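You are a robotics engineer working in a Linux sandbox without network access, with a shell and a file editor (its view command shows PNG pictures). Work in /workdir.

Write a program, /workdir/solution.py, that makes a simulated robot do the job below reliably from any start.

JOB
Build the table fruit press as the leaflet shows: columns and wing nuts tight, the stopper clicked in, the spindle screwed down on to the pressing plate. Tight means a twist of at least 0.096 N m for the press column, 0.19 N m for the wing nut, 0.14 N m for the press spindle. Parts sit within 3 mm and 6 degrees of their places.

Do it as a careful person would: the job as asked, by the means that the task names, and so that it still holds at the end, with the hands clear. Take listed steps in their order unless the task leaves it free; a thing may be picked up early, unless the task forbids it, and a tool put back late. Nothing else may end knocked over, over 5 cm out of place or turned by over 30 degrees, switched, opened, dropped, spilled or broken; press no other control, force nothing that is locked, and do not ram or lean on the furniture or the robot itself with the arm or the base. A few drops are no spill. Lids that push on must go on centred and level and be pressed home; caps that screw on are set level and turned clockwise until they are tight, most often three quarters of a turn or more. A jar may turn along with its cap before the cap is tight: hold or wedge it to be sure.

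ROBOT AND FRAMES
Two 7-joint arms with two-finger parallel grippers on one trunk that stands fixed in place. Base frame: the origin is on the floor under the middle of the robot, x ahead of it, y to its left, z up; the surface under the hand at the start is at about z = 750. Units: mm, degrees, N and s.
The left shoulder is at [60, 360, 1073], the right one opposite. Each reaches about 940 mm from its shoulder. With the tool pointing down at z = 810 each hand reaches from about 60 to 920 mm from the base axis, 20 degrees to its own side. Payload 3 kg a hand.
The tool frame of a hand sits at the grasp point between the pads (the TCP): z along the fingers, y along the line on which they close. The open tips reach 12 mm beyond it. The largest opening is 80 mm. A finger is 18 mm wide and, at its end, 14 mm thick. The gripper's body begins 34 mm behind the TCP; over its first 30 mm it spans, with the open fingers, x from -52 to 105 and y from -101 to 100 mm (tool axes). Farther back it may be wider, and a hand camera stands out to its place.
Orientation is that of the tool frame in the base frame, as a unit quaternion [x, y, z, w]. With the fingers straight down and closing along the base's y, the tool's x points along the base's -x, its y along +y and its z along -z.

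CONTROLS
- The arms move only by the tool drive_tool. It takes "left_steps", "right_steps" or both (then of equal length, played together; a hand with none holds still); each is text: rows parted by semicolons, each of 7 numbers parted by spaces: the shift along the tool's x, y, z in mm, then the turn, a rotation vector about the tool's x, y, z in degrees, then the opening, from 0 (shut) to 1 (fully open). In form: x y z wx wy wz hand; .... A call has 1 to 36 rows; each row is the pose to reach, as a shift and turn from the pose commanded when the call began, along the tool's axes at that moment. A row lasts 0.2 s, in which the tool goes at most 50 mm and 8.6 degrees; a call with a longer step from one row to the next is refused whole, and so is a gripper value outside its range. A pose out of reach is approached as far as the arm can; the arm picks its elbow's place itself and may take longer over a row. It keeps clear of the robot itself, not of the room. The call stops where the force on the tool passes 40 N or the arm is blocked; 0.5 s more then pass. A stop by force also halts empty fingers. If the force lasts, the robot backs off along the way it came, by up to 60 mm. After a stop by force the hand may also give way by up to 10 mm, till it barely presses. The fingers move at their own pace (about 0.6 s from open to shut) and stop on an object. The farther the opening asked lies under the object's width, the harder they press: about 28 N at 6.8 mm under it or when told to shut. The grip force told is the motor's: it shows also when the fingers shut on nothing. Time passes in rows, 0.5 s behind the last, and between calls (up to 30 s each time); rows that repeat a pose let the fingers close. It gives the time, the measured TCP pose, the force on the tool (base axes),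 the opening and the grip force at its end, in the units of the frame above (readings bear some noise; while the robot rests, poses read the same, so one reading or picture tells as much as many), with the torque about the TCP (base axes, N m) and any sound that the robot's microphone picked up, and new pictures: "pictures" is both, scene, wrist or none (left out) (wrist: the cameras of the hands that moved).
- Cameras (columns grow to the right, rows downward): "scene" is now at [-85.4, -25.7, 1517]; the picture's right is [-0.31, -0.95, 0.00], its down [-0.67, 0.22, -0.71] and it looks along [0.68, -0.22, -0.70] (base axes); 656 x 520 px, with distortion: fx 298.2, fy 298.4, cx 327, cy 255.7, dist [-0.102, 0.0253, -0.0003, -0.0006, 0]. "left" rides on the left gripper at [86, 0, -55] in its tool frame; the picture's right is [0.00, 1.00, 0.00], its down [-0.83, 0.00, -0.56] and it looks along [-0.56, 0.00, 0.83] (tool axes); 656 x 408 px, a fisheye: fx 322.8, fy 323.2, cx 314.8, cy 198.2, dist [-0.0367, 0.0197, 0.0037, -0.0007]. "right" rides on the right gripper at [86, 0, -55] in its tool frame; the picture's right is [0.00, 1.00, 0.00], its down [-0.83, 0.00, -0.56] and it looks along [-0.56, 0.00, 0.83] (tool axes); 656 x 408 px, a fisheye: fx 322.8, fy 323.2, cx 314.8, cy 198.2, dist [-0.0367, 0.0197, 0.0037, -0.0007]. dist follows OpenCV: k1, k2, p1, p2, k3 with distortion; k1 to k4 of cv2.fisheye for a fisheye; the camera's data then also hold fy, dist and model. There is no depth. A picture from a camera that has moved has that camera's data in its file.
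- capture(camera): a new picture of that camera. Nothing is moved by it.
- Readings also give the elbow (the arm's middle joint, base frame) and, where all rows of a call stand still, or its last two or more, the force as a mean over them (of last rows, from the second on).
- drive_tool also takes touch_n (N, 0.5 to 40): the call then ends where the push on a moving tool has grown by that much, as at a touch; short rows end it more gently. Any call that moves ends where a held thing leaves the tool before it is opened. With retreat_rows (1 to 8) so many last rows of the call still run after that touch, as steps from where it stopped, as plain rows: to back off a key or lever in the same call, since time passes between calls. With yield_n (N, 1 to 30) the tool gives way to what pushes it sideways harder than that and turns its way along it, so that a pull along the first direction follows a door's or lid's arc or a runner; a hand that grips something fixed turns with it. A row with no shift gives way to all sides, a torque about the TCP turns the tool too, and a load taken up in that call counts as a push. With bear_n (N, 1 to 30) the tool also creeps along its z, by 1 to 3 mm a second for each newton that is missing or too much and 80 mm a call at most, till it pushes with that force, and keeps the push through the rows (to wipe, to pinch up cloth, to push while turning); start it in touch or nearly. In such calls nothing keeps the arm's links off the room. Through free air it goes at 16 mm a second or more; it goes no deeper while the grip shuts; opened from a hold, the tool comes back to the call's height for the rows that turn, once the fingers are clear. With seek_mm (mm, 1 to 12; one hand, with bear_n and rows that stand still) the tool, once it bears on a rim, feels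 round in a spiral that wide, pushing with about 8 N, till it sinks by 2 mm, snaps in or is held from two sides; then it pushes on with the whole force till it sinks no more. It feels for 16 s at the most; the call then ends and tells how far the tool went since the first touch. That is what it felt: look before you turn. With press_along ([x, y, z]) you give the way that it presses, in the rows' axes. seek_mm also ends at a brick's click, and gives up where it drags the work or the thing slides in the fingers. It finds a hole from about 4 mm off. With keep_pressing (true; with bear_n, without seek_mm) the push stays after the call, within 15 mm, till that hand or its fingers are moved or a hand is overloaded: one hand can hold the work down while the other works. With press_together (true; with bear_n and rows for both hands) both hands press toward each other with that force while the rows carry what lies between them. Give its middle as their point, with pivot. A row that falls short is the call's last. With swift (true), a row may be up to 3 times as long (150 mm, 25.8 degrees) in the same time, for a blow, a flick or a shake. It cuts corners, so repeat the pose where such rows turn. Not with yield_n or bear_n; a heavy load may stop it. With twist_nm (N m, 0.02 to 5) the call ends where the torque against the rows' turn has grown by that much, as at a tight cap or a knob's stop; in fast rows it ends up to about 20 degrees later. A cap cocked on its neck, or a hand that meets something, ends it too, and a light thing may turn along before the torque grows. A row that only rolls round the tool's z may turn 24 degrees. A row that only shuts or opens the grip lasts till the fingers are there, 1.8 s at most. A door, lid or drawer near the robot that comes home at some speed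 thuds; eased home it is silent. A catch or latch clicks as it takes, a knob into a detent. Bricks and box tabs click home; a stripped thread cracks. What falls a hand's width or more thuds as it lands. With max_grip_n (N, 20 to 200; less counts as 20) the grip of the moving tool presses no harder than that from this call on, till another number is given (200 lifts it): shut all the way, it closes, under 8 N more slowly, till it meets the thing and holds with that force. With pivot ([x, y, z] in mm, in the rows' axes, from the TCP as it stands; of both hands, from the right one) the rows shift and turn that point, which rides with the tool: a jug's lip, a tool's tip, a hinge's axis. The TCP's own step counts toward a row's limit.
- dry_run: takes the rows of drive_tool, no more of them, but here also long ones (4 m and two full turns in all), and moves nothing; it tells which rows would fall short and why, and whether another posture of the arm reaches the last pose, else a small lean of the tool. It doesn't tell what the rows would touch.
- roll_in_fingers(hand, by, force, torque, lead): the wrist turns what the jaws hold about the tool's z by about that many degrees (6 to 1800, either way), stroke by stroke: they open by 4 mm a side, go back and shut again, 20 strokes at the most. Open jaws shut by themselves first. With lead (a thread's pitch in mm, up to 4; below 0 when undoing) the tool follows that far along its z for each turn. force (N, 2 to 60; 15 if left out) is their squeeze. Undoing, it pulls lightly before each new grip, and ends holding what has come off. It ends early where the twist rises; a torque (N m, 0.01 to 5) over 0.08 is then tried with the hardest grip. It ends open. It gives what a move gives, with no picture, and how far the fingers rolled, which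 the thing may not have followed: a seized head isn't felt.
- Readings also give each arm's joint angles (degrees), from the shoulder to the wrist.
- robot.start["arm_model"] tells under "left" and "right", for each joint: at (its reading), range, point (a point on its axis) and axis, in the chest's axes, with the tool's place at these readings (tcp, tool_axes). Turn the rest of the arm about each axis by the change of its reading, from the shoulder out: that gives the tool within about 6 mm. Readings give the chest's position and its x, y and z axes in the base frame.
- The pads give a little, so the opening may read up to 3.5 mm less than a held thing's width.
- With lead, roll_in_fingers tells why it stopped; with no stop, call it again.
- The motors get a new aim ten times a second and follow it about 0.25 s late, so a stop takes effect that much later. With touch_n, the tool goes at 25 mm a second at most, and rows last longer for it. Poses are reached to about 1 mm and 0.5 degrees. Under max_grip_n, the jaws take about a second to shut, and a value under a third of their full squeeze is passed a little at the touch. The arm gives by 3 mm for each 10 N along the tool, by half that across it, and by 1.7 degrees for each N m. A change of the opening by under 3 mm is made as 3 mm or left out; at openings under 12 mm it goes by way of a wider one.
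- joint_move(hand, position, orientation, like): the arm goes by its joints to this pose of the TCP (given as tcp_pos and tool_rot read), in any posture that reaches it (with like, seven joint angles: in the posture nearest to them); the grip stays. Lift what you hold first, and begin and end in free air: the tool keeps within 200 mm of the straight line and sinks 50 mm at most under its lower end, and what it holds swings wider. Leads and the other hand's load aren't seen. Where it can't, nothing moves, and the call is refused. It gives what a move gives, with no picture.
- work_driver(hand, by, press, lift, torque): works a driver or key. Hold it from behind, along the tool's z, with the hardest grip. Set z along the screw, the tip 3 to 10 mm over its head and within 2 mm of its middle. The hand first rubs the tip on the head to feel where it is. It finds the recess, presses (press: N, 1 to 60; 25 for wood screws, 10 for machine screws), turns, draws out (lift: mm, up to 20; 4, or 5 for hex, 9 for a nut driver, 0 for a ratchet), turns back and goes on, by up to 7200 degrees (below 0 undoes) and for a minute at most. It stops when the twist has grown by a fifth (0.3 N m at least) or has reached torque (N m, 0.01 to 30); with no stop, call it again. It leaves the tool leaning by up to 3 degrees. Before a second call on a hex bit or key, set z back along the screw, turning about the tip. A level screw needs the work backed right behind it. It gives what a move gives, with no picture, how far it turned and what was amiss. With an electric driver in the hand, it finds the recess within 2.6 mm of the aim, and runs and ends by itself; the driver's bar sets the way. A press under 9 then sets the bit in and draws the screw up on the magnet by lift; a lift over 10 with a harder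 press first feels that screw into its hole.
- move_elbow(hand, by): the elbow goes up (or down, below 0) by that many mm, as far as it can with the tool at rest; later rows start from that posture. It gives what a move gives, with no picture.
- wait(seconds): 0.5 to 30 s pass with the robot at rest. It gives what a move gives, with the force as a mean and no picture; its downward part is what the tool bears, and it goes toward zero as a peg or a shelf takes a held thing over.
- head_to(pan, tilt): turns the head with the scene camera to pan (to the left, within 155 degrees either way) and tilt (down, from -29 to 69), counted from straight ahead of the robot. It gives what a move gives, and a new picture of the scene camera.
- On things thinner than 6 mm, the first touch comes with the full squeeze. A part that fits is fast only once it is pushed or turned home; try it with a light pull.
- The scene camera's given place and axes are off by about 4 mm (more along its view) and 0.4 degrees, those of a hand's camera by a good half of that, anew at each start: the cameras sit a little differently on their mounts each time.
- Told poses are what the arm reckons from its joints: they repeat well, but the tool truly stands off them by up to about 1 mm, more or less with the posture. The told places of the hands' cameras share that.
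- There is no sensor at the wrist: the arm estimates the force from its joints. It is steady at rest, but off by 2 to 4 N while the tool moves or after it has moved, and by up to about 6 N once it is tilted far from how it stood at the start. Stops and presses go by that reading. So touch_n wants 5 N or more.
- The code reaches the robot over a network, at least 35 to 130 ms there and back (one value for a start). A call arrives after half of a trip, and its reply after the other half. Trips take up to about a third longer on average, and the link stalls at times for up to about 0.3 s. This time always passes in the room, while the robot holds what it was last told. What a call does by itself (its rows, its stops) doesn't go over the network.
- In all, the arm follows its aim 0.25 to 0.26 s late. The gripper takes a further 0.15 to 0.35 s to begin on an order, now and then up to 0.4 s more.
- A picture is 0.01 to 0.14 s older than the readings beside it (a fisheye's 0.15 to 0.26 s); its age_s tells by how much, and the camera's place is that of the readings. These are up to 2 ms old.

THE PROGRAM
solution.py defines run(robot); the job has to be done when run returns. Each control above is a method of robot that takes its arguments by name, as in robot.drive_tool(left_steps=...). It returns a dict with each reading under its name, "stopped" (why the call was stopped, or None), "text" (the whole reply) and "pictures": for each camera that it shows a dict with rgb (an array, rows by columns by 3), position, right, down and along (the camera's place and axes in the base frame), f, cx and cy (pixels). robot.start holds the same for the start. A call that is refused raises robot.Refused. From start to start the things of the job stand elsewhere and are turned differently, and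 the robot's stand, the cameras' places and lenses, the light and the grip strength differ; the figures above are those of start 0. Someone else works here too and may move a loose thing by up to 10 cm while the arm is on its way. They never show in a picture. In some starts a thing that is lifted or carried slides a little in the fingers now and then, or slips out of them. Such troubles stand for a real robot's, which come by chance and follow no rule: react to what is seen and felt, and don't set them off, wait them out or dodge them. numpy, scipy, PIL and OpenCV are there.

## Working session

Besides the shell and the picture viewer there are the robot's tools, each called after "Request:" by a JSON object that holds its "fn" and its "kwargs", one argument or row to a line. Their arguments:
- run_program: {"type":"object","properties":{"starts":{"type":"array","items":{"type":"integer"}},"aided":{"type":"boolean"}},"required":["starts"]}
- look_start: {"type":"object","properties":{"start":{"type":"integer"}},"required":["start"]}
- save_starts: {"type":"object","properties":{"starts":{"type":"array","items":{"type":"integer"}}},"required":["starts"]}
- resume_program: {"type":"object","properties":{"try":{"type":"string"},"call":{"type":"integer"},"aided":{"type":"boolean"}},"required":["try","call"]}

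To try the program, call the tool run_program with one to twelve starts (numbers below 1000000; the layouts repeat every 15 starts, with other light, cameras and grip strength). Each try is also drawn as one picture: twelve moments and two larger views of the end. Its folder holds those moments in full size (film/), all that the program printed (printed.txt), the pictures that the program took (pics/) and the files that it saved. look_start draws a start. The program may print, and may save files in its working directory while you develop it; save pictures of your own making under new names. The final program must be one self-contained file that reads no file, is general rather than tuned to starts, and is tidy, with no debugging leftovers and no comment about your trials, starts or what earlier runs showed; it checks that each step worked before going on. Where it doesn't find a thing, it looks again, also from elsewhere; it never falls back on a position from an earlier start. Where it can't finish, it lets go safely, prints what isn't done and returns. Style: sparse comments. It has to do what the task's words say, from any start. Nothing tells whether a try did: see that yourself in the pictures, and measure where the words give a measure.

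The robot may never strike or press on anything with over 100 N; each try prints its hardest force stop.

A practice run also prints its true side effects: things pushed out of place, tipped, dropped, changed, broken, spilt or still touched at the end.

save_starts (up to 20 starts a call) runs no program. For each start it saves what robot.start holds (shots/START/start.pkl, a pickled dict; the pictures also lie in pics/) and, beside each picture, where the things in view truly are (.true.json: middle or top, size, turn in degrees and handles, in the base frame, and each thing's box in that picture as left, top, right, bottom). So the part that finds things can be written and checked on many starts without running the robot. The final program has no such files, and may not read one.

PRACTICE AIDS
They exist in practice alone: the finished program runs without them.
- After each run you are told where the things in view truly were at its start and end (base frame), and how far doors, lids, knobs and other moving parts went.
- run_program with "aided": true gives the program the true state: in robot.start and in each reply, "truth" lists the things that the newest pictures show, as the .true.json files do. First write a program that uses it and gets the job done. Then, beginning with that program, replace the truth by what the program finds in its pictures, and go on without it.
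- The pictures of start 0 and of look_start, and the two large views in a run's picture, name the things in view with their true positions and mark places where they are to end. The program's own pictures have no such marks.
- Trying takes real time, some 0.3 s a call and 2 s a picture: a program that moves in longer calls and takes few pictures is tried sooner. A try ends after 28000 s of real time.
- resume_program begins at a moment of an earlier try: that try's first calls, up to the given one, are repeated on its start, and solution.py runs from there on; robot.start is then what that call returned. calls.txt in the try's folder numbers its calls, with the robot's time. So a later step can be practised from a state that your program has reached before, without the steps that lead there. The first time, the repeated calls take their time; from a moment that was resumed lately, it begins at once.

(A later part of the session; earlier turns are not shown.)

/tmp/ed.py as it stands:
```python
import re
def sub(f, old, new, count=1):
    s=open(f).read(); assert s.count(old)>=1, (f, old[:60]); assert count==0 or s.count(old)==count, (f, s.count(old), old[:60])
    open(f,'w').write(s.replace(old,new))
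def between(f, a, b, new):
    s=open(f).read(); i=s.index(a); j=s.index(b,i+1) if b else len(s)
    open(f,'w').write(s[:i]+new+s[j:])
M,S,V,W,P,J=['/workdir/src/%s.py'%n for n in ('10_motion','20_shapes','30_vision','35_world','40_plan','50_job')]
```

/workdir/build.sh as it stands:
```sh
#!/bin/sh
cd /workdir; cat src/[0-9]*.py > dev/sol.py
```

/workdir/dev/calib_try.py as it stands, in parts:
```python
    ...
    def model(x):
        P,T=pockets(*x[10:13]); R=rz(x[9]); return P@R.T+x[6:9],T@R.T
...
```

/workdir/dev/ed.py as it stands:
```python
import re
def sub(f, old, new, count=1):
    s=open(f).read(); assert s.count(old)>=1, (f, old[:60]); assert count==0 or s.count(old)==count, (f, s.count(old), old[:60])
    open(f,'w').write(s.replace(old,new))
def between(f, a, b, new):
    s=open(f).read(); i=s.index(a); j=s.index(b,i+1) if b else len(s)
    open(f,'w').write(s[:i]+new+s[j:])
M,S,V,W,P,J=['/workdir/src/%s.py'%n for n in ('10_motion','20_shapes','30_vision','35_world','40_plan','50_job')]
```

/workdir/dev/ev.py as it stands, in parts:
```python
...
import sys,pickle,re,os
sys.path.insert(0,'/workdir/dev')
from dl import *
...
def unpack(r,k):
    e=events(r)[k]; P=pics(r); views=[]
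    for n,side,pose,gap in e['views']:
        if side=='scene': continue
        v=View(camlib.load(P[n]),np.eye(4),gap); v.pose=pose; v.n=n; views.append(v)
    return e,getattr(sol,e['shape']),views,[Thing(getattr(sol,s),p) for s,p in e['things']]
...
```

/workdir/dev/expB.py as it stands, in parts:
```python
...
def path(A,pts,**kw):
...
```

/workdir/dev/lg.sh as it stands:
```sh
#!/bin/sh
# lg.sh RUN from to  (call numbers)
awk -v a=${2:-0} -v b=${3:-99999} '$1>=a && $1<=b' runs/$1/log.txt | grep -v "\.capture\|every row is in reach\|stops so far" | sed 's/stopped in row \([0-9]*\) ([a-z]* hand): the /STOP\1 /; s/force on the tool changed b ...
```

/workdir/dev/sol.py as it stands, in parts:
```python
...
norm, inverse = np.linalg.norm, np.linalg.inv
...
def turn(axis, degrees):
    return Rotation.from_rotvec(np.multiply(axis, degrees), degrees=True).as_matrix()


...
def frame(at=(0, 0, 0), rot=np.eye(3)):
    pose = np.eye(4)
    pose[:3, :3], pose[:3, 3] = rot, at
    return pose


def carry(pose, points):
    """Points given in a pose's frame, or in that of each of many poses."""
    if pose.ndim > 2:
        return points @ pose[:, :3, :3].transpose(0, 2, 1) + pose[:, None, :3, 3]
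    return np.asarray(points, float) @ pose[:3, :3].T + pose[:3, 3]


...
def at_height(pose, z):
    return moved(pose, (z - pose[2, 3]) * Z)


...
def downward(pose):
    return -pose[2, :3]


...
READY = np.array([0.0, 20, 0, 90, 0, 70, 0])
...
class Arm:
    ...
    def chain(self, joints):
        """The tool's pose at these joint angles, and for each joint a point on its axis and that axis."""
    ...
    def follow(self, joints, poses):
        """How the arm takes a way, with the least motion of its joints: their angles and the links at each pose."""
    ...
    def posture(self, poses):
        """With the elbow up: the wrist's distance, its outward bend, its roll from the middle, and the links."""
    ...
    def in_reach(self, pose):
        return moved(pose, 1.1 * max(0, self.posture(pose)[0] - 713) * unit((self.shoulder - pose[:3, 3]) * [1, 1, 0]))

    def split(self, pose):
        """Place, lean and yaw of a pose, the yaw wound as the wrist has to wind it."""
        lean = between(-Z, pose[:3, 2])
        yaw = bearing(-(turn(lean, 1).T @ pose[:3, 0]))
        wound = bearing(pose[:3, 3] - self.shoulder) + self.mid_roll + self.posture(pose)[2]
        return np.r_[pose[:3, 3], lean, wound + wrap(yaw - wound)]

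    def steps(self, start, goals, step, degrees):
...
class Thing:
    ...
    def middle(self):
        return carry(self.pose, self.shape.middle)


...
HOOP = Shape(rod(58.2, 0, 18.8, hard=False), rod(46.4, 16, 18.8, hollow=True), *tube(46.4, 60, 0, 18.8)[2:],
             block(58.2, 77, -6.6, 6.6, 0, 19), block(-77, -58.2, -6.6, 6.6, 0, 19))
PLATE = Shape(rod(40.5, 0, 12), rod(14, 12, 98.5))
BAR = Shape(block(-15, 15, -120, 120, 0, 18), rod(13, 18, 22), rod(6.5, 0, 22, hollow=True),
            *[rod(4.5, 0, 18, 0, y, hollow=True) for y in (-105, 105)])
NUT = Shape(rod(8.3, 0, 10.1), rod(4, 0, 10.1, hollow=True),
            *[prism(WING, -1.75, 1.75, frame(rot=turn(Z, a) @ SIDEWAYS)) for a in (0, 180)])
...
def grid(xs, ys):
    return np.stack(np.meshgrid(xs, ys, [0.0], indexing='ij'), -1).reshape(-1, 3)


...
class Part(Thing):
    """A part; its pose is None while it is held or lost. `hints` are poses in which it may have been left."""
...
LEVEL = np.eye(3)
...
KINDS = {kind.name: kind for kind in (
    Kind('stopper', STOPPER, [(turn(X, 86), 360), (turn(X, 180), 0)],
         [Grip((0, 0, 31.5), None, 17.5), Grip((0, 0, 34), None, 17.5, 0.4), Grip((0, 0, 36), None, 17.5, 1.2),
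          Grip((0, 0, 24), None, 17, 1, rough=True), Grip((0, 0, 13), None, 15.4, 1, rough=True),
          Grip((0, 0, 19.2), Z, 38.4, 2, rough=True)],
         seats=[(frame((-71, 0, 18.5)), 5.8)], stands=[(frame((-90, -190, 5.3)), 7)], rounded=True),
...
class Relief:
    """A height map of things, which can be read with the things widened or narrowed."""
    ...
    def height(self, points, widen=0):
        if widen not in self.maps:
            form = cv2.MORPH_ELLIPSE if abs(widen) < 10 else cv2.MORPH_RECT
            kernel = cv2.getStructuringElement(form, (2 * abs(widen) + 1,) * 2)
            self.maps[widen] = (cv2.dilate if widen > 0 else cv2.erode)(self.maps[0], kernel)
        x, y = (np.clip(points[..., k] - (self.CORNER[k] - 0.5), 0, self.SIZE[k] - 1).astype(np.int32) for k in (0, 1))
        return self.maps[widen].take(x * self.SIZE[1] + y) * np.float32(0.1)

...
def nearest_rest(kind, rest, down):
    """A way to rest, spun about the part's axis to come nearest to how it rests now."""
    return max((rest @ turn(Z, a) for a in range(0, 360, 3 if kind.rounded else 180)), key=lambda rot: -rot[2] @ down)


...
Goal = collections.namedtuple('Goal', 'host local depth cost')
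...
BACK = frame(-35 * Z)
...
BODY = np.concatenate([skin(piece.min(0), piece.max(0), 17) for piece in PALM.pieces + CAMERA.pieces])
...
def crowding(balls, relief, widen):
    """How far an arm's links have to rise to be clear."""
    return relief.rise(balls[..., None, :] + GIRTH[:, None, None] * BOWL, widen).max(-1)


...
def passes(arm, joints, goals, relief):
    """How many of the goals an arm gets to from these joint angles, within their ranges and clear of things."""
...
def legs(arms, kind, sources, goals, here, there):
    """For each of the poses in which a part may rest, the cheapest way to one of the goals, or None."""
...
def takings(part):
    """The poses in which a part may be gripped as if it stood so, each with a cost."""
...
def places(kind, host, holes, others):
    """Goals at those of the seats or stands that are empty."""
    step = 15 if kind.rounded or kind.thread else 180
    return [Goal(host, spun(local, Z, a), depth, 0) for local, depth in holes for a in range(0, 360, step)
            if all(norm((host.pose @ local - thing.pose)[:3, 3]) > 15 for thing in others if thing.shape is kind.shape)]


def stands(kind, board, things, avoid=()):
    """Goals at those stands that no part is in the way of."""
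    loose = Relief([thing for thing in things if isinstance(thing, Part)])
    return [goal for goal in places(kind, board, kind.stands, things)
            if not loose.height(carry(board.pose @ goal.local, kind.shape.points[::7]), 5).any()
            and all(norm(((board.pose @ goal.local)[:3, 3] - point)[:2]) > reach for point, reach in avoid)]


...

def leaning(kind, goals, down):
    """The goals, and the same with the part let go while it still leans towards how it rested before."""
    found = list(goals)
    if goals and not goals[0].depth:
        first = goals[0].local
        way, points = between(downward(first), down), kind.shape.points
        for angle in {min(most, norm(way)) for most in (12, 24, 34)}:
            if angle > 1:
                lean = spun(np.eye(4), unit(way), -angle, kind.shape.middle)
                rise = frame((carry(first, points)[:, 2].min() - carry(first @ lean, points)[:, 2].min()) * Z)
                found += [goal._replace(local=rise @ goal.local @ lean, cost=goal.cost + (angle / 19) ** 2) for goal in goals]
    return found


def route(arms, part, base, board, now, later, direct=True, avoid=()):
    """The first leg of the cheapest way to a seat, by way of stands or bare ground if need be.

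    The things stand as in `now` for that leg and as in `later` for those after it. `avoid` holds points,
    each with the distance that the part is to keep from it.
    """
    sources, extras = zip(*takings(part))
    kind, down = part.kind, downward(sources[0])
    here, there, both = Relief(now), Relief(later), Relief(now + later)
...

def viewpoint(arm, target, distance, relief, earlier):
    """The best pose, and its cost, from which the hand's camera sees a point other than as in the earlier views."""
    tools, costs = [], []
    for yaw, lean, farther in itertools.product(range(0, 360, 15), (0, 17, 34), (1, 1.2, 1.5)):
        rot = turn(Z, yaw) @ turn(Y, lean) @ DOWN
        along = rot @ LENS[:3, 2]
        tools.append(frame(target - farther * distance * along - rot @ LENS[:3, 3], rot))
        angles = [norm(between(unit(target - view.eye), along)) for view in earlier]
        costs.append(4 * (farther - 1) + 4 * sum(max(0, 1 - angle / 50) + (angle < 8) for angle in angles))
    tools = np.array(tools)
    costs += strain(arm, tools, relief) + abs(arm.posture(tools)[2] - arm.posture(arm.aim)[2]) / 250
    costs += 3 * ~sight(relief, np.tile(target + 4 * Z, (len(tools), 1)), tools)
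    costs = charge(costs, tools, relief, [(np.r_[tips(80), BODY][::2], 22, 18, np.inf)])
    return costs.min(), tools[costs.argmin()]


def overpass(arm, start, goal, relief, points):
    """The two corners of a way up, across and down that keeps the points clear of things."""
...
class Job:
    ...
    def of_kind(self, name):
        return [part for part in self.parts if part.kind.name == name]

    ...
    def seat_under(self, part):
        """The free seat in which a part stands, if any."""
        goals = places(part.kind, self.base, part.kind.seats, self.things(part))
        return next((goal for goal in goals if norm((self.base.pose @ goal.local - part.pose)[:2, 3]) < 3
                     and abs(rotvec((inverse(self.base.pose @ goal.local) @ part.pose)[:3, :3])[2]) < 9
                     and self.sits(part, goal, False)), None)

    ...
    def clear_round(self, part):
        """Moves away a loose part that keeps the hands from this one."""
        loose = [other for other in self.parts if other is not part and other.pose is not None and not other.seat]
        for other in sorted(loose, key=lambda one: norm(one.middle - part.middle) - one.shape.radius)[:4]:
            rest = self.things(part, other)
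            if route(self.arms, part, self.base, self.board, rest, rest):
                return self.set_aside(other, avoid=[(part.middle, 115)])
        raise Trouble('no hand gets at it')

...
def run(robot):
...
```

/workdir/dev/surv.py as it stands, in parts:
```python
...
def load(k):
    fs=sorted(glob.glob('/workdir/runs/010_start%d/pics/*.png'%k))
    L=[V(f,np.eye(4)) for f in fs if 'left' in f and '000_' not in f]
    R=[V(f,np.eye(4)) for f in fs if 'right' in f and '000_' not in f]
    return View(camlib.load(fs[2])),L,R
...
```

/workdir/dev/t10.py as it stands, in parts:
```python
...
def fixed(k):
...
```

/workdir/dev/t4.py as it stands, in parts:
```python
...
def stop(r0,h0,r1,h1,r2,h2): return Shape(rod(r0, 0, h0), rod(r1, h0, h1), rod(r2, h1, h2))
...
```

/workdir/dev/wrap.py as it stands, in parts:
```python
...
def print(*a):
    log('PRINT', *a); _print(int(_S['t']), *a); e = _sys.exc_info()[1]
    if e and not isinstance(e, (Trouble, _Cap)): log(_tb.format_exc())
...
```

```bash
cd /workdir; W=200 sh dev/lg.sh 019_start215 700 790 | grep -v "travel/go\|free_hand\|fit:see\|real" | head -90; grep -n "PRINT\|LEG\|close_in" runs/019_start209/log.txt | sed -n '1,200p' | awk '$2>=160 && $2<=200 || $2>=495 && $2<=530' | cut -c1-170
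```

```text
 700 1051.3 .r screw/stroke n11 [731.2 -262.5 929.2] L0 Y-36 g16.1 F [-6 -3 -0] T-0.20 q [12, 31, -5, 95, 3, 53, 42] 
 701 1053.1 .r screw/fingers n2 [731.1 -262.6 929.2] L0 Y-36 g45.0 F [0 0 -1] T-0.23 q [12, 31, -5, 95, 3, 53, 42] 
 702 1055.3 .r screw/wind_back n8 [732.5 -262.6 929.3] L0 Y144 g45.0 F [-1 1 -2] T-0.12 q [-13, 34, 25, 95, -16, 54, -125] 
 703 1058.5 .r screw/stroke n11 [731.6 -262.9 928.3] L0 Y-37 g16.1 F [-7 -2 -2] T-0.25 q [12, 31, -5, 95, 3, 53, 42] 
 704 1060.3 .r screw/fingers n2 [731.5 -263 928.3] L0 Y-37 g45.0 F [-1 0 -2] T-0.25 q [12, 31, -5, 95, 3, 53, 42] 
 705 1062.5 .r screw/wind_back n8 [732.4 -263.2 928.4] L0 Y144 g45.0 F [0 -2 -2] T-0.11 q [-13, 34, 25, 95, -16, 54, -125] 
 706 1066.7 .r screw/stroke n15 [731.1 -262.7 927.6] L0 Y-30 g16.1 F [-5 -3 -2] T-0.06 q [11, 31, -4, 95, 2, 53, 36] 
 707 1067.8 .r screw/stroke n3 [731.1 -262.7 927.6] L0 Y-37 g16.1 F [-5 -3 -2] T-0.13 q [12, 31, -5, 95, 3, 53, 42] 
 708 1069.7 .r screw/fingers n2 [731.1 -262.7 927.6] L0 Y-37 g45.0 F [0 0 -2] T-0.14 q [12, 31, -5, 95, 3, 53, 42] 
 709 1071.8 .r screw/wind_back n8 [732.3 -262.2 928 ] L0 Y144 g45.0 F [0 -1 -3] T-0.08 q [-12, 34, 25, 95, -17, 54, -125] 
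 710 1075.8 .r screw/stroke n15 [731.4 -262.7 927.4] L0 Y-30 g16.1 F [-6 -3 -2] T-0.16 q [11, 31, -4, 95, 2, 52, 36] 
 711 1077.0 .r screw/stroke n3 [731.4 -262.7 927.4] L0 Y-36 g16.1 F [-4 -2 -1] T0.05 q [12, 31, -5, 95, 3, 52, 42] 
 712 1078.8 .r screw/fingers n2 [731.3 -262.7 927.4] L0 Y-36 g45.0 F [1 -2 -2] T0.01 q [12, 31, -5, 95, 3, 52, 42] 
 713 1081.0 .r screw/wind_back n8 [732.5 -262.9 927.4] L0 Y144 g45.0 F [0 -1 -1] T-0.01 q [-13, 34, 25, 95, -17, 54, -125] 
 714 1084.1 .r screw/stroke n15 [732.2 -262.1 927.5] L0 Y56 g15.1 F [0 -2 -1] T-0.03 q [0, 31, 10, 95, -6, 53, -43] STOP11 twist
 715 1085.3 .r screw/stroke n3 [732.3 -262.2 927.5] L0 Y49 g15.6 F [1 0 -2] T0.27 q [0, 31, 9, 95, -6, 53, -37] 
 716 1086.7 .r screw/fingers n2 [732.3 -262.2 927.6] L0 Y49 g44.7 F [1 0 -2] T-0.12 q [0, 31, 9, 95, -6, 53, -36] 
 717 1088.1 .r screw/back_off n4 [731.6 -262.5 962.1] L0 Y49 g44.7 F [0 0 -2] T-0.18 q [0, 29, 9, 94, -5, 56, -37] 
 717 1088.1 > confirm nut
 718 1088.1 EV120 inspect NUT 0.29 [731.9 -262.1 913.5] t0.7 y-100 d[-0.3 0.1 -0.1] r[-0.1 -0.7 31 ] 
 718 1088.1 < confirm True 
 718 1088.1 > mount spindle
 718 1088.1 > advance spindle
 718 1088.1 > find spindle
 724 1094.6 EV121 close_in SPINDLE 0.40 [856.4 -376.2 767.8] t86.4 y121 
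 724 1094.6 > plan spindle
 724 1094.6 > clear_round spindle
 724 1094.6 PRINT spindle: no hand gets at it
 726 1115.6 > advance spindle
 726 1115.6 > find spindle
 732 1120.6 EV122 close_in SPINDLE 0.43 [856.4 -376.2 767.4] t86.1 y121 
 732 1120.6 > plan spindle
 733 1120.6 LEG right c34.5 R [892.9 -355 778.9] L34 Y-150 -> spot[676.8 -615.4 769.8] L34 Y30 grip[2.3 8.3 42.9] w11.5 short6
 733 1120.6 > pick spindle
 736 1130.8 EV123 fit:pick SPINDLE 0.00 [856.4 -376.4 767.4] t86.1 y122 d[0 -0.3 0 ] r[0 0 0.4] 
 736 1130.8 still True
 737 1131.9 .r pick/lower_round n1 [880.6 -361.7 798.4] L34 Y-149 g23.7 F [0 -1 -2] T0.05 q [4, 62, -7, 69, 53, 26, 108] 
 738 1133.7 .r lower_round/feel n6 [893 -355.2 779.5] L34 Y-149 g23.7 F [0 -2 -1] T0.03 q [4, 67, -7, 63, 51, 27, 110] 
 739 1135.0 .r lower_round/feel n3 [893.2 -355.6 778 ] L34 Y-149 g23.7 F [1 -2 -1] T0.14 q [4, 67, -7, 62, 51, 27, 110] STOP3 touch
 740 1135.8 .r pick/lower_round n1 [893.4 -355.3 778 ] L34 Y-149 g23.7 F [1 -2 -1] T0.14 q [4, 67, -7, 62, 51, 27, 110] 
 741 1137.2 .r pick/fingers n2 [893.5 -355.2 779.5] L34 Y-149 g11.2 F [0 -2 -0] T-0.03 q [4, 67, -7, 62, 51, 27, 110] 
 742 1138.3 .r transfer/pick n2 [892.7 -355.2 802 ] L34 Y-149 g11.2 F [1 0 -3] T-0.03 q [5, 64, -8, 65, 51, 28, 111] 
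 742 1138.3 > put
 744 1142.4 PRINT spindle: it left the fingers
 746 1145.0 > advance spindle
 746 1145.0 > find spindle
 752 1149.9 EV124 close_in SPINDLE 0.42 [708.9 -616 756.5] t86.7 y39 
 758 1160.4 EV125 close_in SPINDLE 0.44 [709.1 -616.1 755.7] t86.3 y38 
 758 1160.4 > plan spindle
 759 1160.4 LEG right c11.7 R [736.5 -650.1 763.6] L4 Y129 -> spot[744.7 -648.3 763.6] L4 Y1 grip[-0.7 4.9 44.1] w11.5 short2
 759 1160.4 > pick spindle
 762 1170.1 EV126 fit:pick SPINDLE 0.00 [709.1 -615.7 755.7] t86.3 y38 d[0 0.4 0 ] r[0 0 0] 
 762 1170.1 still True
 763 1171.1 .r pick/lower_round n1 [735.5 -647.7 787.1] L4 Y129 g23.4 F [0 -1 -1] T-0.11 q [-33, 54, 12, 80, -17, 43, -141] 
 764 1172.9 .r lower_round/feel n6 [737 -649.6 764.1] L4 Y129 g23.4 F [0 -1 -1] T0.01 q [-32, 57, 12, 78, -17, 42, -142] 
 765 1174.1 .r lower_round/feel n3 [736.9 -649.5 763.8] L4 Y129 g23.4 F [0 -1 -1] T0.01 q [-32, 57, 12, 78, -18, 42, -141] STOP3 touch
 766 1174.9 .r pick/lower_round n1 [737 -649.6 763.7] L4 Y129 g23.4 F [0 -1 -1] T0.01 q [-32, 57, 12, 78, -18, 42, -141] 
 767 1176.3 .r pick/fingers n2 [737.1 -649.6 763.7] L4 Y129 g10.9 F [0 -1 -1] T0.00 q [-32, 57, 12, 78, -18, 42, -141] 
 768 1177.2 .r transfer/pick n2 [736.2 -650 787.4] L4 Y129 g10.9 F [-1 -2 -2] T-0.16 q [-33, 54, 13, 80, -17, 44, -142] 
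 768 1177.2 > put
 771 1180.6 EV127 see_load SPINDLE 0.09 [788.8 -648.3 765.3] t86.4 y-90 d[0 0 0] r[0 0 0] 
 771 1180.6 > enter
 772 1181.6 .r put/enter n1 [744.6 -648.1 769.1] L4 Y1 g10.9 F [0 0 -2] T-0.14 q [-16, 61, -8, 68, 7, 55, -26] 
 773 1182.9 .r enter/feel n5 [744.9 -648.3 763.8] L4 Y1 g10.9 F [0 -1 -1] T-0.11 q [-17, 61, -8, 67, 7, 54, -26] STOP4 touch
 773 1182.9 < enter True left 0.2
 774 1184.3 .r let_go/fingers n2 [744 -648.2 763.7] L4 Y1 g23.9 F [0 -1 -1] T-0.09 q [-17, 61, -8, 67, 7, 54, -26] 
 775 1185.7 .r let_go/back_off n4 [746.9 -647.9 799.1] L4 Y1 g23.9 F [0 0 -1] T-0.12 q [-16, 58, -8, 68, 6, 57, -25] 
 775 1185.7 > advance spindle
 775 1185.7 > find spindle
 781 1189.9 EV128 close_in SPINDLE 0.41 [786.7 -646.9 755.8] t86.4 y-90 
 781 1189.9 > plan spindle
 782 1189.9 LEG right c8.1 R [741.5 -647.4 767.3] L26 Y1 -> stand[717.4 -471.8 809.7] L60 Y-82 grip[-1.2 8.5 45.9] w11.5 short6
 782 1189.9 > pick spindle
 785 1194.1 EV129 fit:pick SPINDLE 0.00 [787.1 -646.7 755.8] t86.4 y-90 d[0.3 0.2 0 ] r[0 0 0.1] 
 785 1194.1 still True
 786 1195.1 .r pick/lower_round n1 [730.6 -647.3 789.3] L26 Y1 g23.1 F [0 -2 -2] T0.12 q [-29, 48, 8, 97, 27, 11, -51] 
 787 1196.9 .r lower_round/feel n6 [742.3 -646.9 767.3] L26 Y1 g23.1 F [-1 -1 -1] T-0.07 q [-28, 52, 7, 93, 26, 11, -51] 
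 788 1198.3 .r lower_round/feel n3 [741.7 -647.2 766 ] L26 Y1 g23.1 F [0 -2 -1] T0.03 q [-28, 52, 7, 93, 26, 11, -51] STOP3 touch
 789 1199.1 .r pick/lower_round n1 [741.8 -647.1 766 ] L26 Y1 g23.1 F [0 -2 -1] T0.02 q [-28, 52, 7, 93, 26, 11, -51] 
 790 1200.7 .r pick/fingers n2 [741.8 -647.1 766.1] L26 Y1 g10.9 F [0 -2 -1] T0.00 q [-28, 52, 7, 93, 26, 11, -51] 
248: 161  269.4 LEG right c0.4  [ 590.3 -429.4  858.4] L0 Y30 -> seat[ 680.2 -264.   898.8] L0 Y60 grip[ 0.  0. 97.] w15.7 short0
262: 170  280.2 PRINT column: it left the fingers
273: 178  287.9 EV31 close_in COLUMN 0.35 [ 589.8 -430.2  764. ] t18.8 y-3  
280: 184  297.1 EV32 close_in COLUMN 0.33 [ 589.8 -430.   764. ] t18.7 y-20  
283: 185  297.1 LEG right c0.4  [ 594.9 -399.3  855.8] L19 Y69 -> seat[ 680.2 -264.   898.8] L0 Y60 grip[ 0.  0. 97.] w15.7 short0
842: 502  734.2 EV112 close_in NUT 0.36 [ 622.6 -355.4  761.5] t0.0 y122  
845: 503  734.2 LEG right c5.4 R [ 622.  -355.8  782.9] L15 Y32 -> spot[ 557.5 -404.5  782.7] L15 Y0 grip[ 0.   0.8 21.4] w38.4 short4
854: 508  746.0 PRINT nut: the fingers met something
865: 516  754.4 EV114 close_in NUT 0.42 [ 622.4 -355.3  761.5] t0.0 y122  
868: 517  754.4 LEG right c6.7 R [ 632.6 -371.2  781.5] L7 Y-58 -> spot[ 567.7 -388.1  781.3] L7 Y60 grip[-18.9   0.   20. ] w3.5 short0
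```

```bash
cd /workdir; grep -n "SPINDLE\|LEG\|make_room" runs/019_start215/log.txt | head -8 | cut -c1-190; W=200 sh dev/lg.sh 019_start209 502 530 | grep -v "free_hand\|real"; python3 dev/ev.py 019_start209 113:45 112:45:2 114:45:1
```

```text
63:  52   47.6 EV8 take_stock SPINDLE 0.37 [ 856.6 -376.6  767.7] t86.3 y121  
69:  52   47.6 > make_room
84:  61   87.0 LEG right c6.4  [ 737.2 -516.9  778.2] L26 Y-37 -> seat[ 654.1 -154.8  818.9] L60 Y150 grip[ 0.   6.6 37.8] w17.5 short4
182: 139  167.5 LEG right c0.2  [ 715.1 -349.7  858.9] L0 Y45 -> seat[730.2 -52.5 899.6] L0 Y75 grip[ 0.  0. 97.] w15.7 short0
232: 173  232.3 LEG right c0.3  [ 780.1 -349.6  858.9] L0 Y45 -> seat[ 731.4 -262.6  899.6] L0 Y60 grip[ 0.  0. 97.] w15.7 short0
285: 209  301.7 LEG left c0.9  [707.8 213.1 846.8] L15 Y-90 -> seat[ 680.7 -157.1  867.5] L15 Y-90 grip[ 0.   0.8 80.9] w8.4 short0
321: 228  322.9 LEG left c0.9  [651.8 213.1 846.8] L15 Y-90 -> seat[ 714.4 -111.4  867.5] L15 Y18 grip[ 0.   0.8 80.9] w8.4 short0
352: 244  341.8 LEG left c0.9  [707.8 167.1 846.8] L15 Y-90 -> seat[ 689.5 -187.5  867.5] L15 Y-54 grip[ 0.   0.8 80.9] w8.4 short0
 502 734.2 EV112 close_in NUT 0.36 [622.6 -355.4 761.5] t0.0 y122 
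 502 734.2 > plan nut
 503 734.2 LEG right c5.4 R [622 -355.8 782.9] L15 Y32 -> spot[557.5 -404.5 782.7] L15 Y0 grip[0 0.8 21.4] w38.4 short4
 503 734.2 > pick nut
 505 743.0 .r travel/go n6 [613.8 -361.4 816.3] L15 Y32 g50.8 F [0 -2 -1] T0.09 q [-18, 25, 17, 133, 9, 9, -45] 
 506 743.0 EV113 fit:pick NUT 0.00 [622.7 -355.4 761.5] t0.0 y122 d[0.1 0 0 ] r[0 0 0] 
 506 743.0 still True
 507 744.1 .r pick/lower_round n1 [617 -358.7 806.1] L15 Y32 g50.8 F [1 -3 -1] T0.23 q [-17, 27, 16, 132, 9, 8, -44] 
 508 746.0 .r lower_round/feel n6 [621.3 -357.8 789.2] L15 Y32 g51.0 F [2 -2 -0] T0.22 q [-16, 30, 15, 131, 8, 7, -44] STOP6 touch
 508 746.0 PRINT nut: the fingers met something
 510 748.5 > advance nut
 510 748.5 > find nut
 512 750.6 .r travel/go n6 [608.6 -377.8 881.7] L0 Y60 g79.8 F [-1 -2 0] T0.22 q [-16, 17, 14, 127, -8, 36, -56] 
 515 754.4 .r travel/go n14 [622 -327.9 882.2] L0 Y-90 g79.8 F [-1 -2 0] T0.15 q [1, 18, 1, 124, 0, 36, 93] 
 516 754.4 EV114 close_in NUT 0.42 [622.4 -355.3 761.5] t0.0 y122 
 516 754.4 > plan nut
 517 754.4 LEG right c6.7 R [632.6 -371.2 781.5] L7 Y-58 -> spot[567.7 -388.1 781.3] L7 Y60 grip[-18.9 0 20 ] w3.5 short0
 517 754.4 > pick nut
 519 763.1 .r travel/go n6 [634.8 -374.9 816.7] L7 Y-57 g15.5 F [1 -4 0] T0.13 q [-11, 29, 8, 118, 2, 36, 51] 
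 520 763.1 EV115 fit:pick NUT 0.00 [622.6 -355.5 761.5] t0.0 y122 d[0.2 -0.3 0 ] r[0 0 -0.4] 
 520 763.1 still True
 521 764.3 .r pick/lower_round n1 [634.8 -373.5 805.8] L7 Y-58 g15.5 F [0 -3 0] T0.07 q [-10, 30, 8, 118, 3, 35, 52] 
 522 766.1 .r lower_round/feel n6 [632 -372.6 781 ] L7 Y-58 g15.5 F [0 -1 -1] T0.18 q [-10, 33, 8, 117, 2, 32, 51] 
 523 767.6 .r pick/fingers n2 [632 -372.7 781 ] L7 Y-58 g3.2 F [0 -1 -1] T0.18 q [-10, 33, 8, 117, 2, 32, 51] 
 524 768.6 .r transfer/pick n2 [631.9 -372 804.5] L7 Y-58 g3.2 F [-1 -3 -3] T-0.02 q [-10, 30, 8, 118, 3, 35, 51] 
 524 768.6 > put
 526 773.2 .r travel/go n18 [568.6 -387.5 791 ] L7 Y60 g3.2 F [0 -3 -1] T0.25 q [-17, 26, 14, 130, -26, 29, -41] 
 527 773.2 EV116 see_load NUT 0.09 [558.9 -404.5 771.5] t0.1 y-120 d[0 0 0] r[0 0 0] 
 527 773.2 > enter
 528 774.3 .r put/enter n1 [568.2 -387.6 786.1] L7 Y60 g3.2 F [0 -4 -0] T0.25 q [-17, 26, 13, 130, -27, 29, -40] 
 529 775.6 .r enter/feel n5 [568.4 -388 780.9] L7 Y60 g3.2 F [1 -3 -1] T0.24 q [-17, 27, 13, 130, -27, 28, -40] STOP3 touch
 529 775.6 < enter True left 0.1
 530 777.1 .r let_go/fingers n2 [567.8 -387.7 780.7] L7 Y60 g15.2 F [1 -3 -1] T0.13 q [-17, 27, 13, 130, -27, 28, -40] 
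```

View /tmp/ev.png

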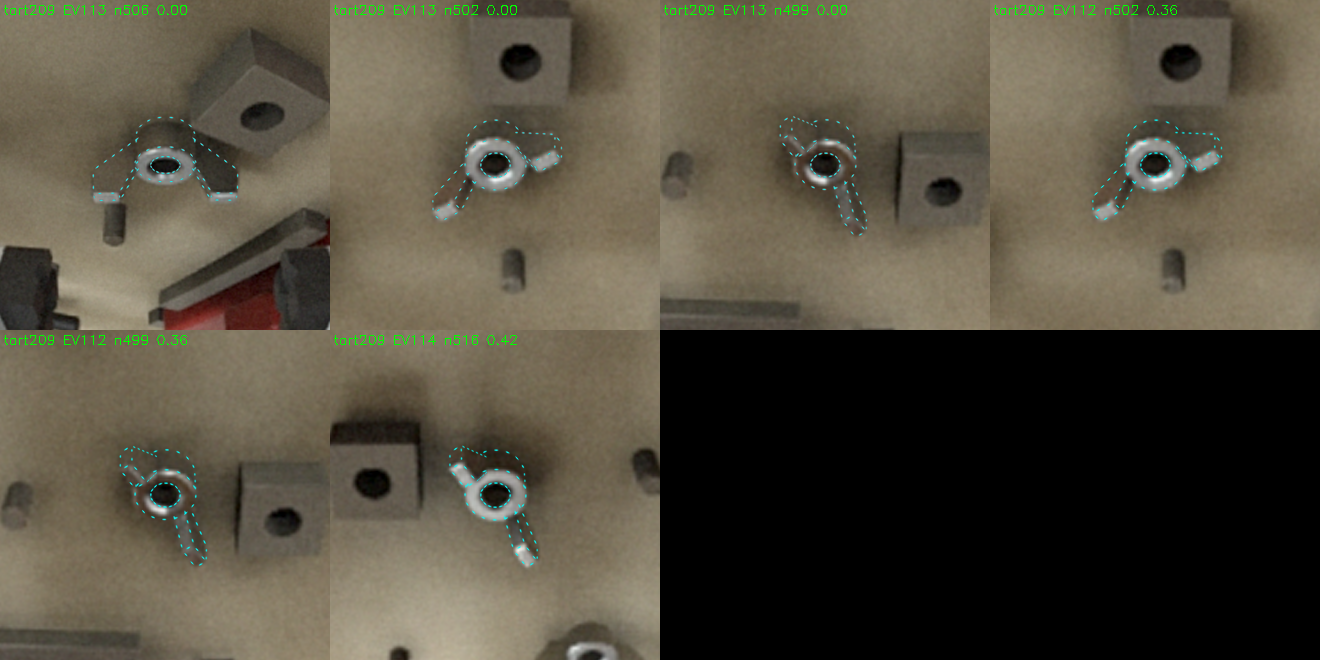

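```bash
cd /workdir; cat > /tmp/e.py <<'EOF'
import sys; sys.path.insert(0,'/workdir/dev')
from ed import *
between(P,'def stands(kind, board, things, avoid=()):','def leaning(','''def stands(kind, board, things):
    """Goals at those stands that no part is in the way of."""
    loose = Relief([thing for thing in things if isinstance(thing, Part)])
    return [goal for goal in places(kind, board, kind.stands, things)
            if not loose.height(carry(board.pose @ goal.local, kind.shape.points[::7]), 5).any()]


def spots(kind, rest, board, relief, near):
    """Goals on bare, flat ground."""
    shape, found = kind.shape, []
    cloud = np.concatenate([scale * (shape.points[::len(shape.points) // 70 + 1] - shape.middle) for scale in (1, 0.6, 0.2)])
    centres = grid(np.arange(-122, 160, 35), np.arange(-490, 491, 35))
    for yaw in range(0, 360, 30):
        rot = turn(Z, yaw) @ rest
        points = carry(board.pose, centres[:, None] + cloud @ rot.T)
        top = relief.height(points, 12).max(1)
        flat = (top - relief.height(points, -6).min(1) < 0.7) & (abs(top - board.pose[2, 3] + 6) < 7)
        costs = norm((points.mean(1) - near)[:, :2], axis=1) / 400
        costs += sum(0.5 * (relief.height(points, widen).max(1) > top + 13) for widen in (22, 40))
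        for centre, level, cost in zip(centres[flat], top[flat] - board.pose[2, 3], costs[flat]):
            pose = at_height(frame(centre - rot @ shape.middle, rot), level - (shape.points @ rot[2]).min())
            found.append(Goal(board, pose, 0, cost))
    return found


''')
between(P,'def route(','def viewpoint(','''def route(arms, part, base, board, now, later, direct=True, away_from=None):
    """The first leg of the cheapest way to a seat, by way of stands or bare ground if need be.

    The things stand as in `now` for that leg and as in `later` for those after it.
    """
    def apart(stop):
        points = carry(board.pose @ stop.local, kind.shape.points[::5])
        return ((away_from is None or norm((points - away_from)[:, :2], axis=1).min() > 115)
                and (not stop.depth or norm((board.pose @ stop.local)[:2, 3] - part.middle[:2]) > 8))

    sources, extras = zip(*takings(part))
    kind, down = part.kind, downward(sources[0])
    here, there, both = Relief(now), Relief(later), Relief(now + later)
    rests = [LEVEL] if kind.shape in (HOOP, PLATE, BAR, NUT) else []
    lying = [nearest_rest(kind, rest, down) for rest, _ in kind.rests if abs(rest[2, 2]) < 0.9 and (not rests or down[2] > -0.7)]
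    rests += sorted(lying, key=lambda rot: rot[2] @ down)[:1]
    stations = [functools.partial(stands, kind, board, now + later)] * bool(kind.stands) + [
        functools.partial(spots, kind, nearest_rest(kind, rest, down), board, both, part.middle) for rest in rests]
    onward = places(kind, base, kind.seats, later)
    goals, best = onward if direct else [], None
    for station in [list] + stations:
        stops = station()
        if stops:
            ways = legs(arms, kind, [board.pose @ stop.local for stop in stops], onward, there, there)
            stops = [stop._replace(cost=stop.cost + way.cost + 3) for stop, way in zip(stops, ways) if way]
            stops.sort(key=lambda stop: stop.cost)
            goals = leaning(kind, list(filter(apart, stops))[:700], down)
            onward = onward + leaning(kind, stops[:700], down)
        for leg, extra in zip(legs(arms, kind, sources, goals, here, here), extras):
            too_loose = leg and leg.goal.host is base and extra > 1
            if leg and not too_loose and (not best or leg.cost + extra < best.cost):
                best = leg._replace(cost=leg.cost + extra)
        if best and best.cost < 10:
            break
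        goals = []
    return best


''')
sub(J,"avoid=[(part.middle, 115)]","away_from=part.middle")
EOF
python3 /tmp/e.py; sh build.sh
cat > dev/t44.py <<'EOF'
"""replay planning of a recorded situation: t44.py RUN EV"""
from ev import *
import pickle,time
kinds={v.shape:v for v in KINDS.values()}
class R: 
    Refused=Exception
def job_from(run,k):
    e,shape,views,things=unpack(run,k)
    R.start=pickle.load(open('/workdir/shots/%d/start.pkl'%(int(run.split('start')[1])%15),'rb'))
    j=Job(R); j.fixed=[t for t in things if t.shape not in kinds]; j.base,j.board=j.fixed[:2]
    j.parts=[Part(kinds[t.shape],t.pose) for t in things if t.shape in kinds]
    for p in j.parts: p.seat=j.seat_under(p); p.done=bool(p.seat)
    part=Part(kinds[shape],e['p1']); part.in_stand=False; j.parts.append(part)
    return j,part
def show(j,leg):
    if not leg: return 'None'
    a,b=[leg.arm.split(p@leg.grasp.pose) for p in (leg.source,leg.goal.host.pose@leg.goal.local)]
    return '%s c%.1f %s %s lean%2.0f yaw%4.0f -> %s%s lean%2.0f yaw%4.0f grip%s w%.1f o%d'%(leg.arm.side[0],leg.cost,'R' if leg.grasp.rough else ' ',a[:3].astype(int),norm(a[3:6]),a[6],'seat' if leg.goal.host is j.base else 'stand' if leg.goal.depth else 'spot',b[:3].astype(int),norm(b[3:6]),b[6],leg.grasp.pose[:3,3].round(),leg.grasp.width,leg.grasp.opening-leg.grasp.width)
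if __name__=='__main__':
    j,part=job_from(sys.argv[1],int(sys.argv[2])); now=j.things(part); t=time.time()
    print(show(j,route(j.arms,part,j.base,j.board,now,now)),time.time()-t)
    if len(sys.argv)>3:
        o=j.of_kind(sys.argv[3])[0]
        print(show(j,route(j.arms,part,j.base,j.board,now,now,False,o.middle)),time.time()-t)
EOF
python3 dev/t44.py 019_start195 16 stopper; python3 dev/t44.py 019_start215 45;  python3 dev/t44.py 019_start215 121; python3 dev/ev.py 019_start195 15:70:2 16:70:2; cp /tmp/ev.png /tmp/a.png; python3 dev/ev.py 019_start215 45:90:2 121:110:2; python3 -c "
import cv2,numpy as np
cv2.imwrite('/tmp/ev.png',np.r_[cv2.imread('/tmp/a.png'),cv2.imread('/tmp/ev.png')])"
```

```text
r c15.5 R [ 472 -568  779] lean 3 yaw  48 -> spot[ 580 -728  767] lean 3 yaw  90 grip[28.  3. 72.] w9.6 o12 2.471475839614868
r c15.5 R [ 472 -568  779] lean 3 yaw  48 -> spot[ 528 -741  767] lean 3 yaw 120 grip[28.  3. 72.] w9.6 o12 4.378894805908203
None 2.567497491836548
r c16.8 R [ 888 -357  777] lean11 yaw  30 -> spot[ 784 -506  780] lean12 yaw -91 grip[ 2.  7. 38.] w11.5 o12 1.968956708908081
```

View /tmp/ev.png

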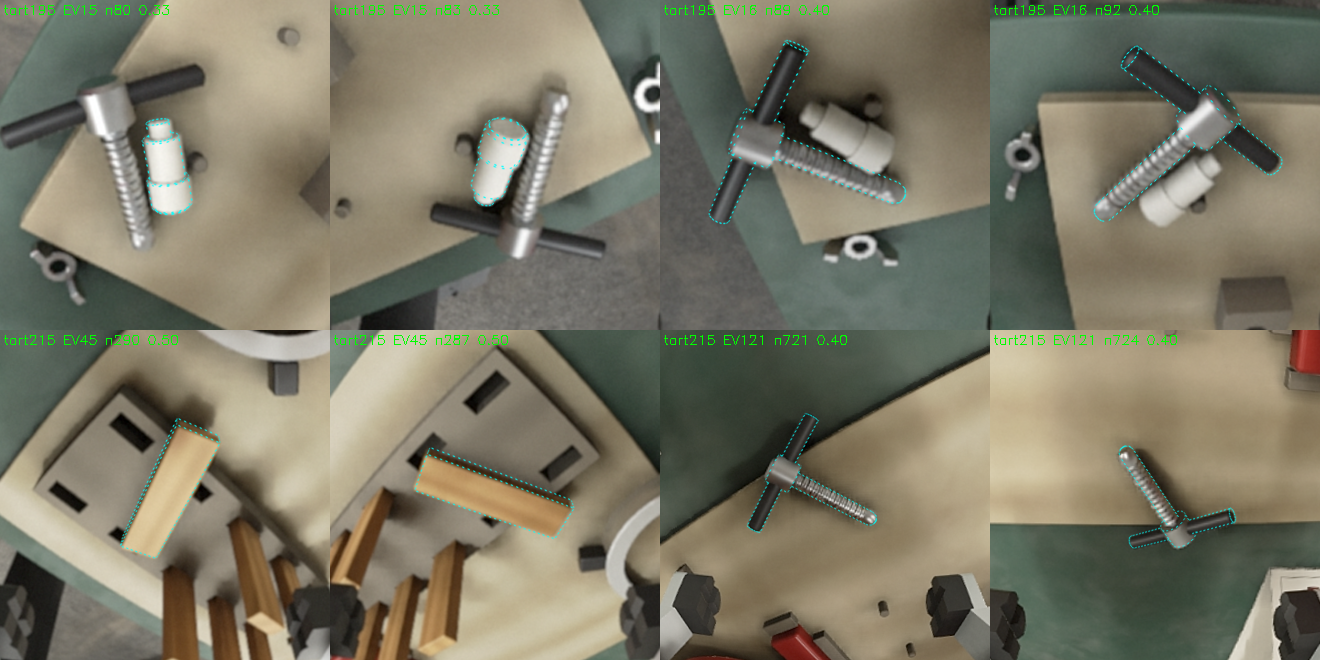

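```bash
cd /workdir; awk '$1>=722 && $1<=736' runs/019_start215/log.txt | cut -c1-250; cat > dev/t45.py <<'EOF'
from t44 import *
j,part=job_from('019_start215',121); arm=j.right
arm.joints=np.array([12,31,-5,95,3,53,42.]); arm.aim=arm.pose=arm.chain(arm.joints)[0]
now=j.things(part); relief=Relief(now)
for i in range(10):
    leg=route(j.arms,part,j.base,j.board,now,now)
    if not leg: print('none'); break
    take, leave = leg.source @ leg.grasp.pose, leg.goal.host.pose @ leg.goal.local @ leg.grasp.pose
    way = [*overpass(arm, arm.aim, take @ BACK, relief, BODY[::4]), take @ BACK, take,
                   *overpass(arm, take, leave, relief, BODY[::4]), leave, arm.in_reach(leave @ BACK)]
    count = 1 + passes(arm, READY, way[1:], relief)
    print(show(j,leg),count,passes(arm, arm.joints, way, relief),arm.posture(take)[:3])
    if count<len(way):
        start=arm.chain(READY)[0]; q=READY
        for g in way[1:count+1]:
            for q,balls in arm.follow(q,arm.steps(start,[g],25,6)+[g]): pass
            start=g; print('    ',q.round(),crowding(balls,relief,12))
        arm.shunned.append(leave if count > 4 else take)
    else: break
print(arm.model['range'])
EOF
python3 dev/t45.py
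```

```text
 722 1091.3   .dry right every row is in reach
 723 1094.6   .r travel/go n12 [ 840.8 -357.9  912.9] L0 Y-0 g79.6 F [-0.  0. -2.] T-0.10 q [0, 55, -1, 56, 0, 68, 0]   
 724 1094.6   .capture right
 724 1094.6 EV121 close_in SPINDLE 0.40 [ 856.4 -376.2  767.8] t86.4 y121  
 724 1094.6 > plan spindle
 724 1094.6 > clear_round spindle
 724 1094.6 PRINT spindle: no hand gets at it
 725 1114.2   .r free_hand/fingers n2 [ 840.8 -357.9  913. ] L0 Y-0 g79.6 F [-0.  0. -2.] T-0.10 q [0, 55, -1, 56, 0, 68, 0]   
 726 1115.6   .r free_hand/back_off n4 [ 840.8 -357.7  948.2] L0 Y-0 g79.6 F [ 0. -0. -2.] T-0.07 q [0, 53, -1, 54, 0, 72, 0]   
 726 1115.6 > advance spindle
 726 1115.6 > find spindle
 727 1115.6   .dry right every row is in reach
 728 1117.4   .r travel/go n5 [ 841.3 -356.7  913.6] L0 Y0 g79.6 F [ 0. -0. -1.] T0.02 q [0, 55, 0, 56, 1, 68, 0]   
 729 1117.4   .capture right
 730 1117.4   .dry right every row is in reach
 731 1120.6   .r travel/go n12 [ 883.7 -352.8  883.7] L17 Y150 g79.6 F [-0. -0. -2.] T-0.10 q [-7, 58, 15, 60, -29, 49, -134]   
 732 1120.6   .capture right
 732 1120.6 EV122 close_in SPINDLE 0.43 [ 856.4 -376.2  767.4] t86.1 y121  
 732 1120.6 > plan spindle
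 733 1120.6   .dry right every row is in reach
 733 1120.6 LEG right c34.5 R [ 892.9 -355.   778.9] L34 Y-150 -> spot[ 676.8 -615.4  769.8] L34 Y30 grip[ 2.3  8.3 42.9] w11.5 short6
 733 1120.6 > pick spindle
 734 1120.6   .dry right every row is in reach
 735 1130.8   .r travel/go n21 [ 876.8 -364.3  807.9] L34 Y-150 g23.7 F [ 1. -2. -1.] T0.16 q [4, 60, -6, 72, 53, 26, 107]   
 736 1130.8   .capture right
 736 1130.8 EV123 fit:pick SPINDLE 0.00 [ 856.4 -376.4  767.4] t86.1 y122 d[-0.  -0.3  0. ] r[ 0.  -0.   0.4] 
 736 1130.8 still True
r c16.5 R [ 888 -357  777] lean11 yaw  30 -> spot[ 784 -506  780] lean12 yaw -91 grip[ 2.  7. 38.] w11.5 o12 3 3 (np.float64(715.6030541529732), np.float64(-53.749763838472965), np.float64(-10.058561131997521))
     [ -4.  58.   6.  51.   1.  62. -32.] -162.19399916932457
     [ -4.  69.   6.  49.   1.  52. -33.] -35.828593709057714
     [ -3.  77.   6.  39.   0.  54. -33.] 8.738475295437865
r c18.8 R [ 892 -354  779] lean34 yaw-150 -> spot[ 676 -615  769] lean34 yaw  30 grip[ 2.  8. 43.] w11.5 o12 1 3 (np.float64(676.3788872919014), np.float64(-16.381069809444806), np.float64(-152.9975869661249))
     [  4.  46.  -8.  78.  43.  33. 118.] -146.7572532825343
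r c20.5 R [ 888 -357  777] lean11 yaw  30 -> spot[ 784 -506  780] lean12 yaw -91 grip[ 2.  7. 38.] w11.5 o12 3 3 (np.float64(715.6030541529732), np.float64(-53.749763838472965), np.float64(-10.058561131997521))
     [ -4.  58.   6.  51.   1.  62. -32.] -162.19399916932457
     [ -4.  69.   6.  49.   1.  52. -33.] -35.828593709057714
     [ -3.  77.   6.  39.   0.  54. -33.] 8.738475295437865
r c22.8 R [ 892 -354  779] lean34 yaw-150 -> spot[ 676 -615  769] lean34 yaw  30 grip[ 2.  8. 43.] w11.5 o12 1 3 (np.float64(676.3788872919014), np.float64(-16.381069809444806), np.float64(-152.9975869661249))
     [  4.  46.  -8.  78.  43.  33. 118.] -146.7572532825343
r c24.5 R [ 888 -357  777] lean11 yaw  30 -> spot[ 784 -506  780] lean12 yaw -91 grip[ 2.  7. 38.] w11.5 o12 3 3 (np.float64(715.6030541529732), np.float64(-53.749763838472965), np.float64(-10.058561131997521))
     [ -4.  58.   6.  51.   1.  62. -32.] -162.19399916932457
     [ -4.  69.   6.  49.   1.  52. -33.] -35.828593709057714
     [ -3.  77.   6.  39.   0.  54. -33.] 8.738475295437865
r c26.8 R [ 892 -354  779] lean34 yaw-150 -> spot[ 676 -615  769] lean34 yaw  30 grip[ 2.  8. 43.] w11.5 o12 1 3 (np.float64(676.3788872919014), np.float64(-16.381069809444806), np.float64(-152.9975869661249))
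     [  4.  46.  -8.  78.  43.  33. 118.] -146.7572532825343
r c28.5 R [ 888 -357  777] lean11 yaw  30 -> spot[ 784 -506  780] lean12 yaw -91 grip[ 2.  7. 38.] w11.5 o12 3 3 (np.float64(715.6030541529732), np.float64(-53.749763838472965), np.float64(-10.058561131997521))
     [ -4.  58.   6.  51.   1.  62. -32.] -162.19399916932457
     [ -4.  69.   6.  49.   1.  52. -33.] -35.828593709057714
     [ -3.  77.   6.  39.   0.  54. -33.] 8.738475295437865
r c30.8 R [ 892 -354  779] lean34 yaw-150 -> spot[ 676 -615  769] lean34 yaw  30 grip[ 2.  8. 43.] w11.5 o12 1 3 (np.float64(676.3788872919014), np.float64(-16.381069809444806), np.float64(-152.9975869661249))
     [  4.  46.  -8.  78.  43.  33. 118.] -146.7572532825343
r c32.5 R [ 888 -357  777] lean11 yaw  30 -> spot[ 784 -506  780] lean12 yaw -91 grip[ 2.  7. 38.] w11.5 o12 3 3 (np.float64(715.6030541529732), np.float64(-53.749763838472965), np.float64(-10.058561131997521))
     [ -4.  58.   6.  51.   1.  62. -32.] -162.19399916932457
     [ -4.  69.   6.  49.   1.  52. -33.] -35.828593709057714
     [ -3.  77.   6.  39.   0.  54. -33.] 8.738475295437865
r c34.8 R [ 892 -354  779] lean34 yaw-150 -> spot[ 676 -615  769] lean34 yaw  30 grip[ 2.  8. 43.] w11.5 o12 1 3 (np.float64(676.3788872919014), np.float64(-16.381069809444806), np.float64(-152.9975869661249))
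     [  4.  46.  -8.  78.  43.  33. 118.] -146.7572532825343
[[-164.  164.]
 [ -99.   99.]
 [-164.  164.]
 [   6.  174.]
 [-164.  164.]
 [ -33.  179.]
 [-209.  119.]]
```

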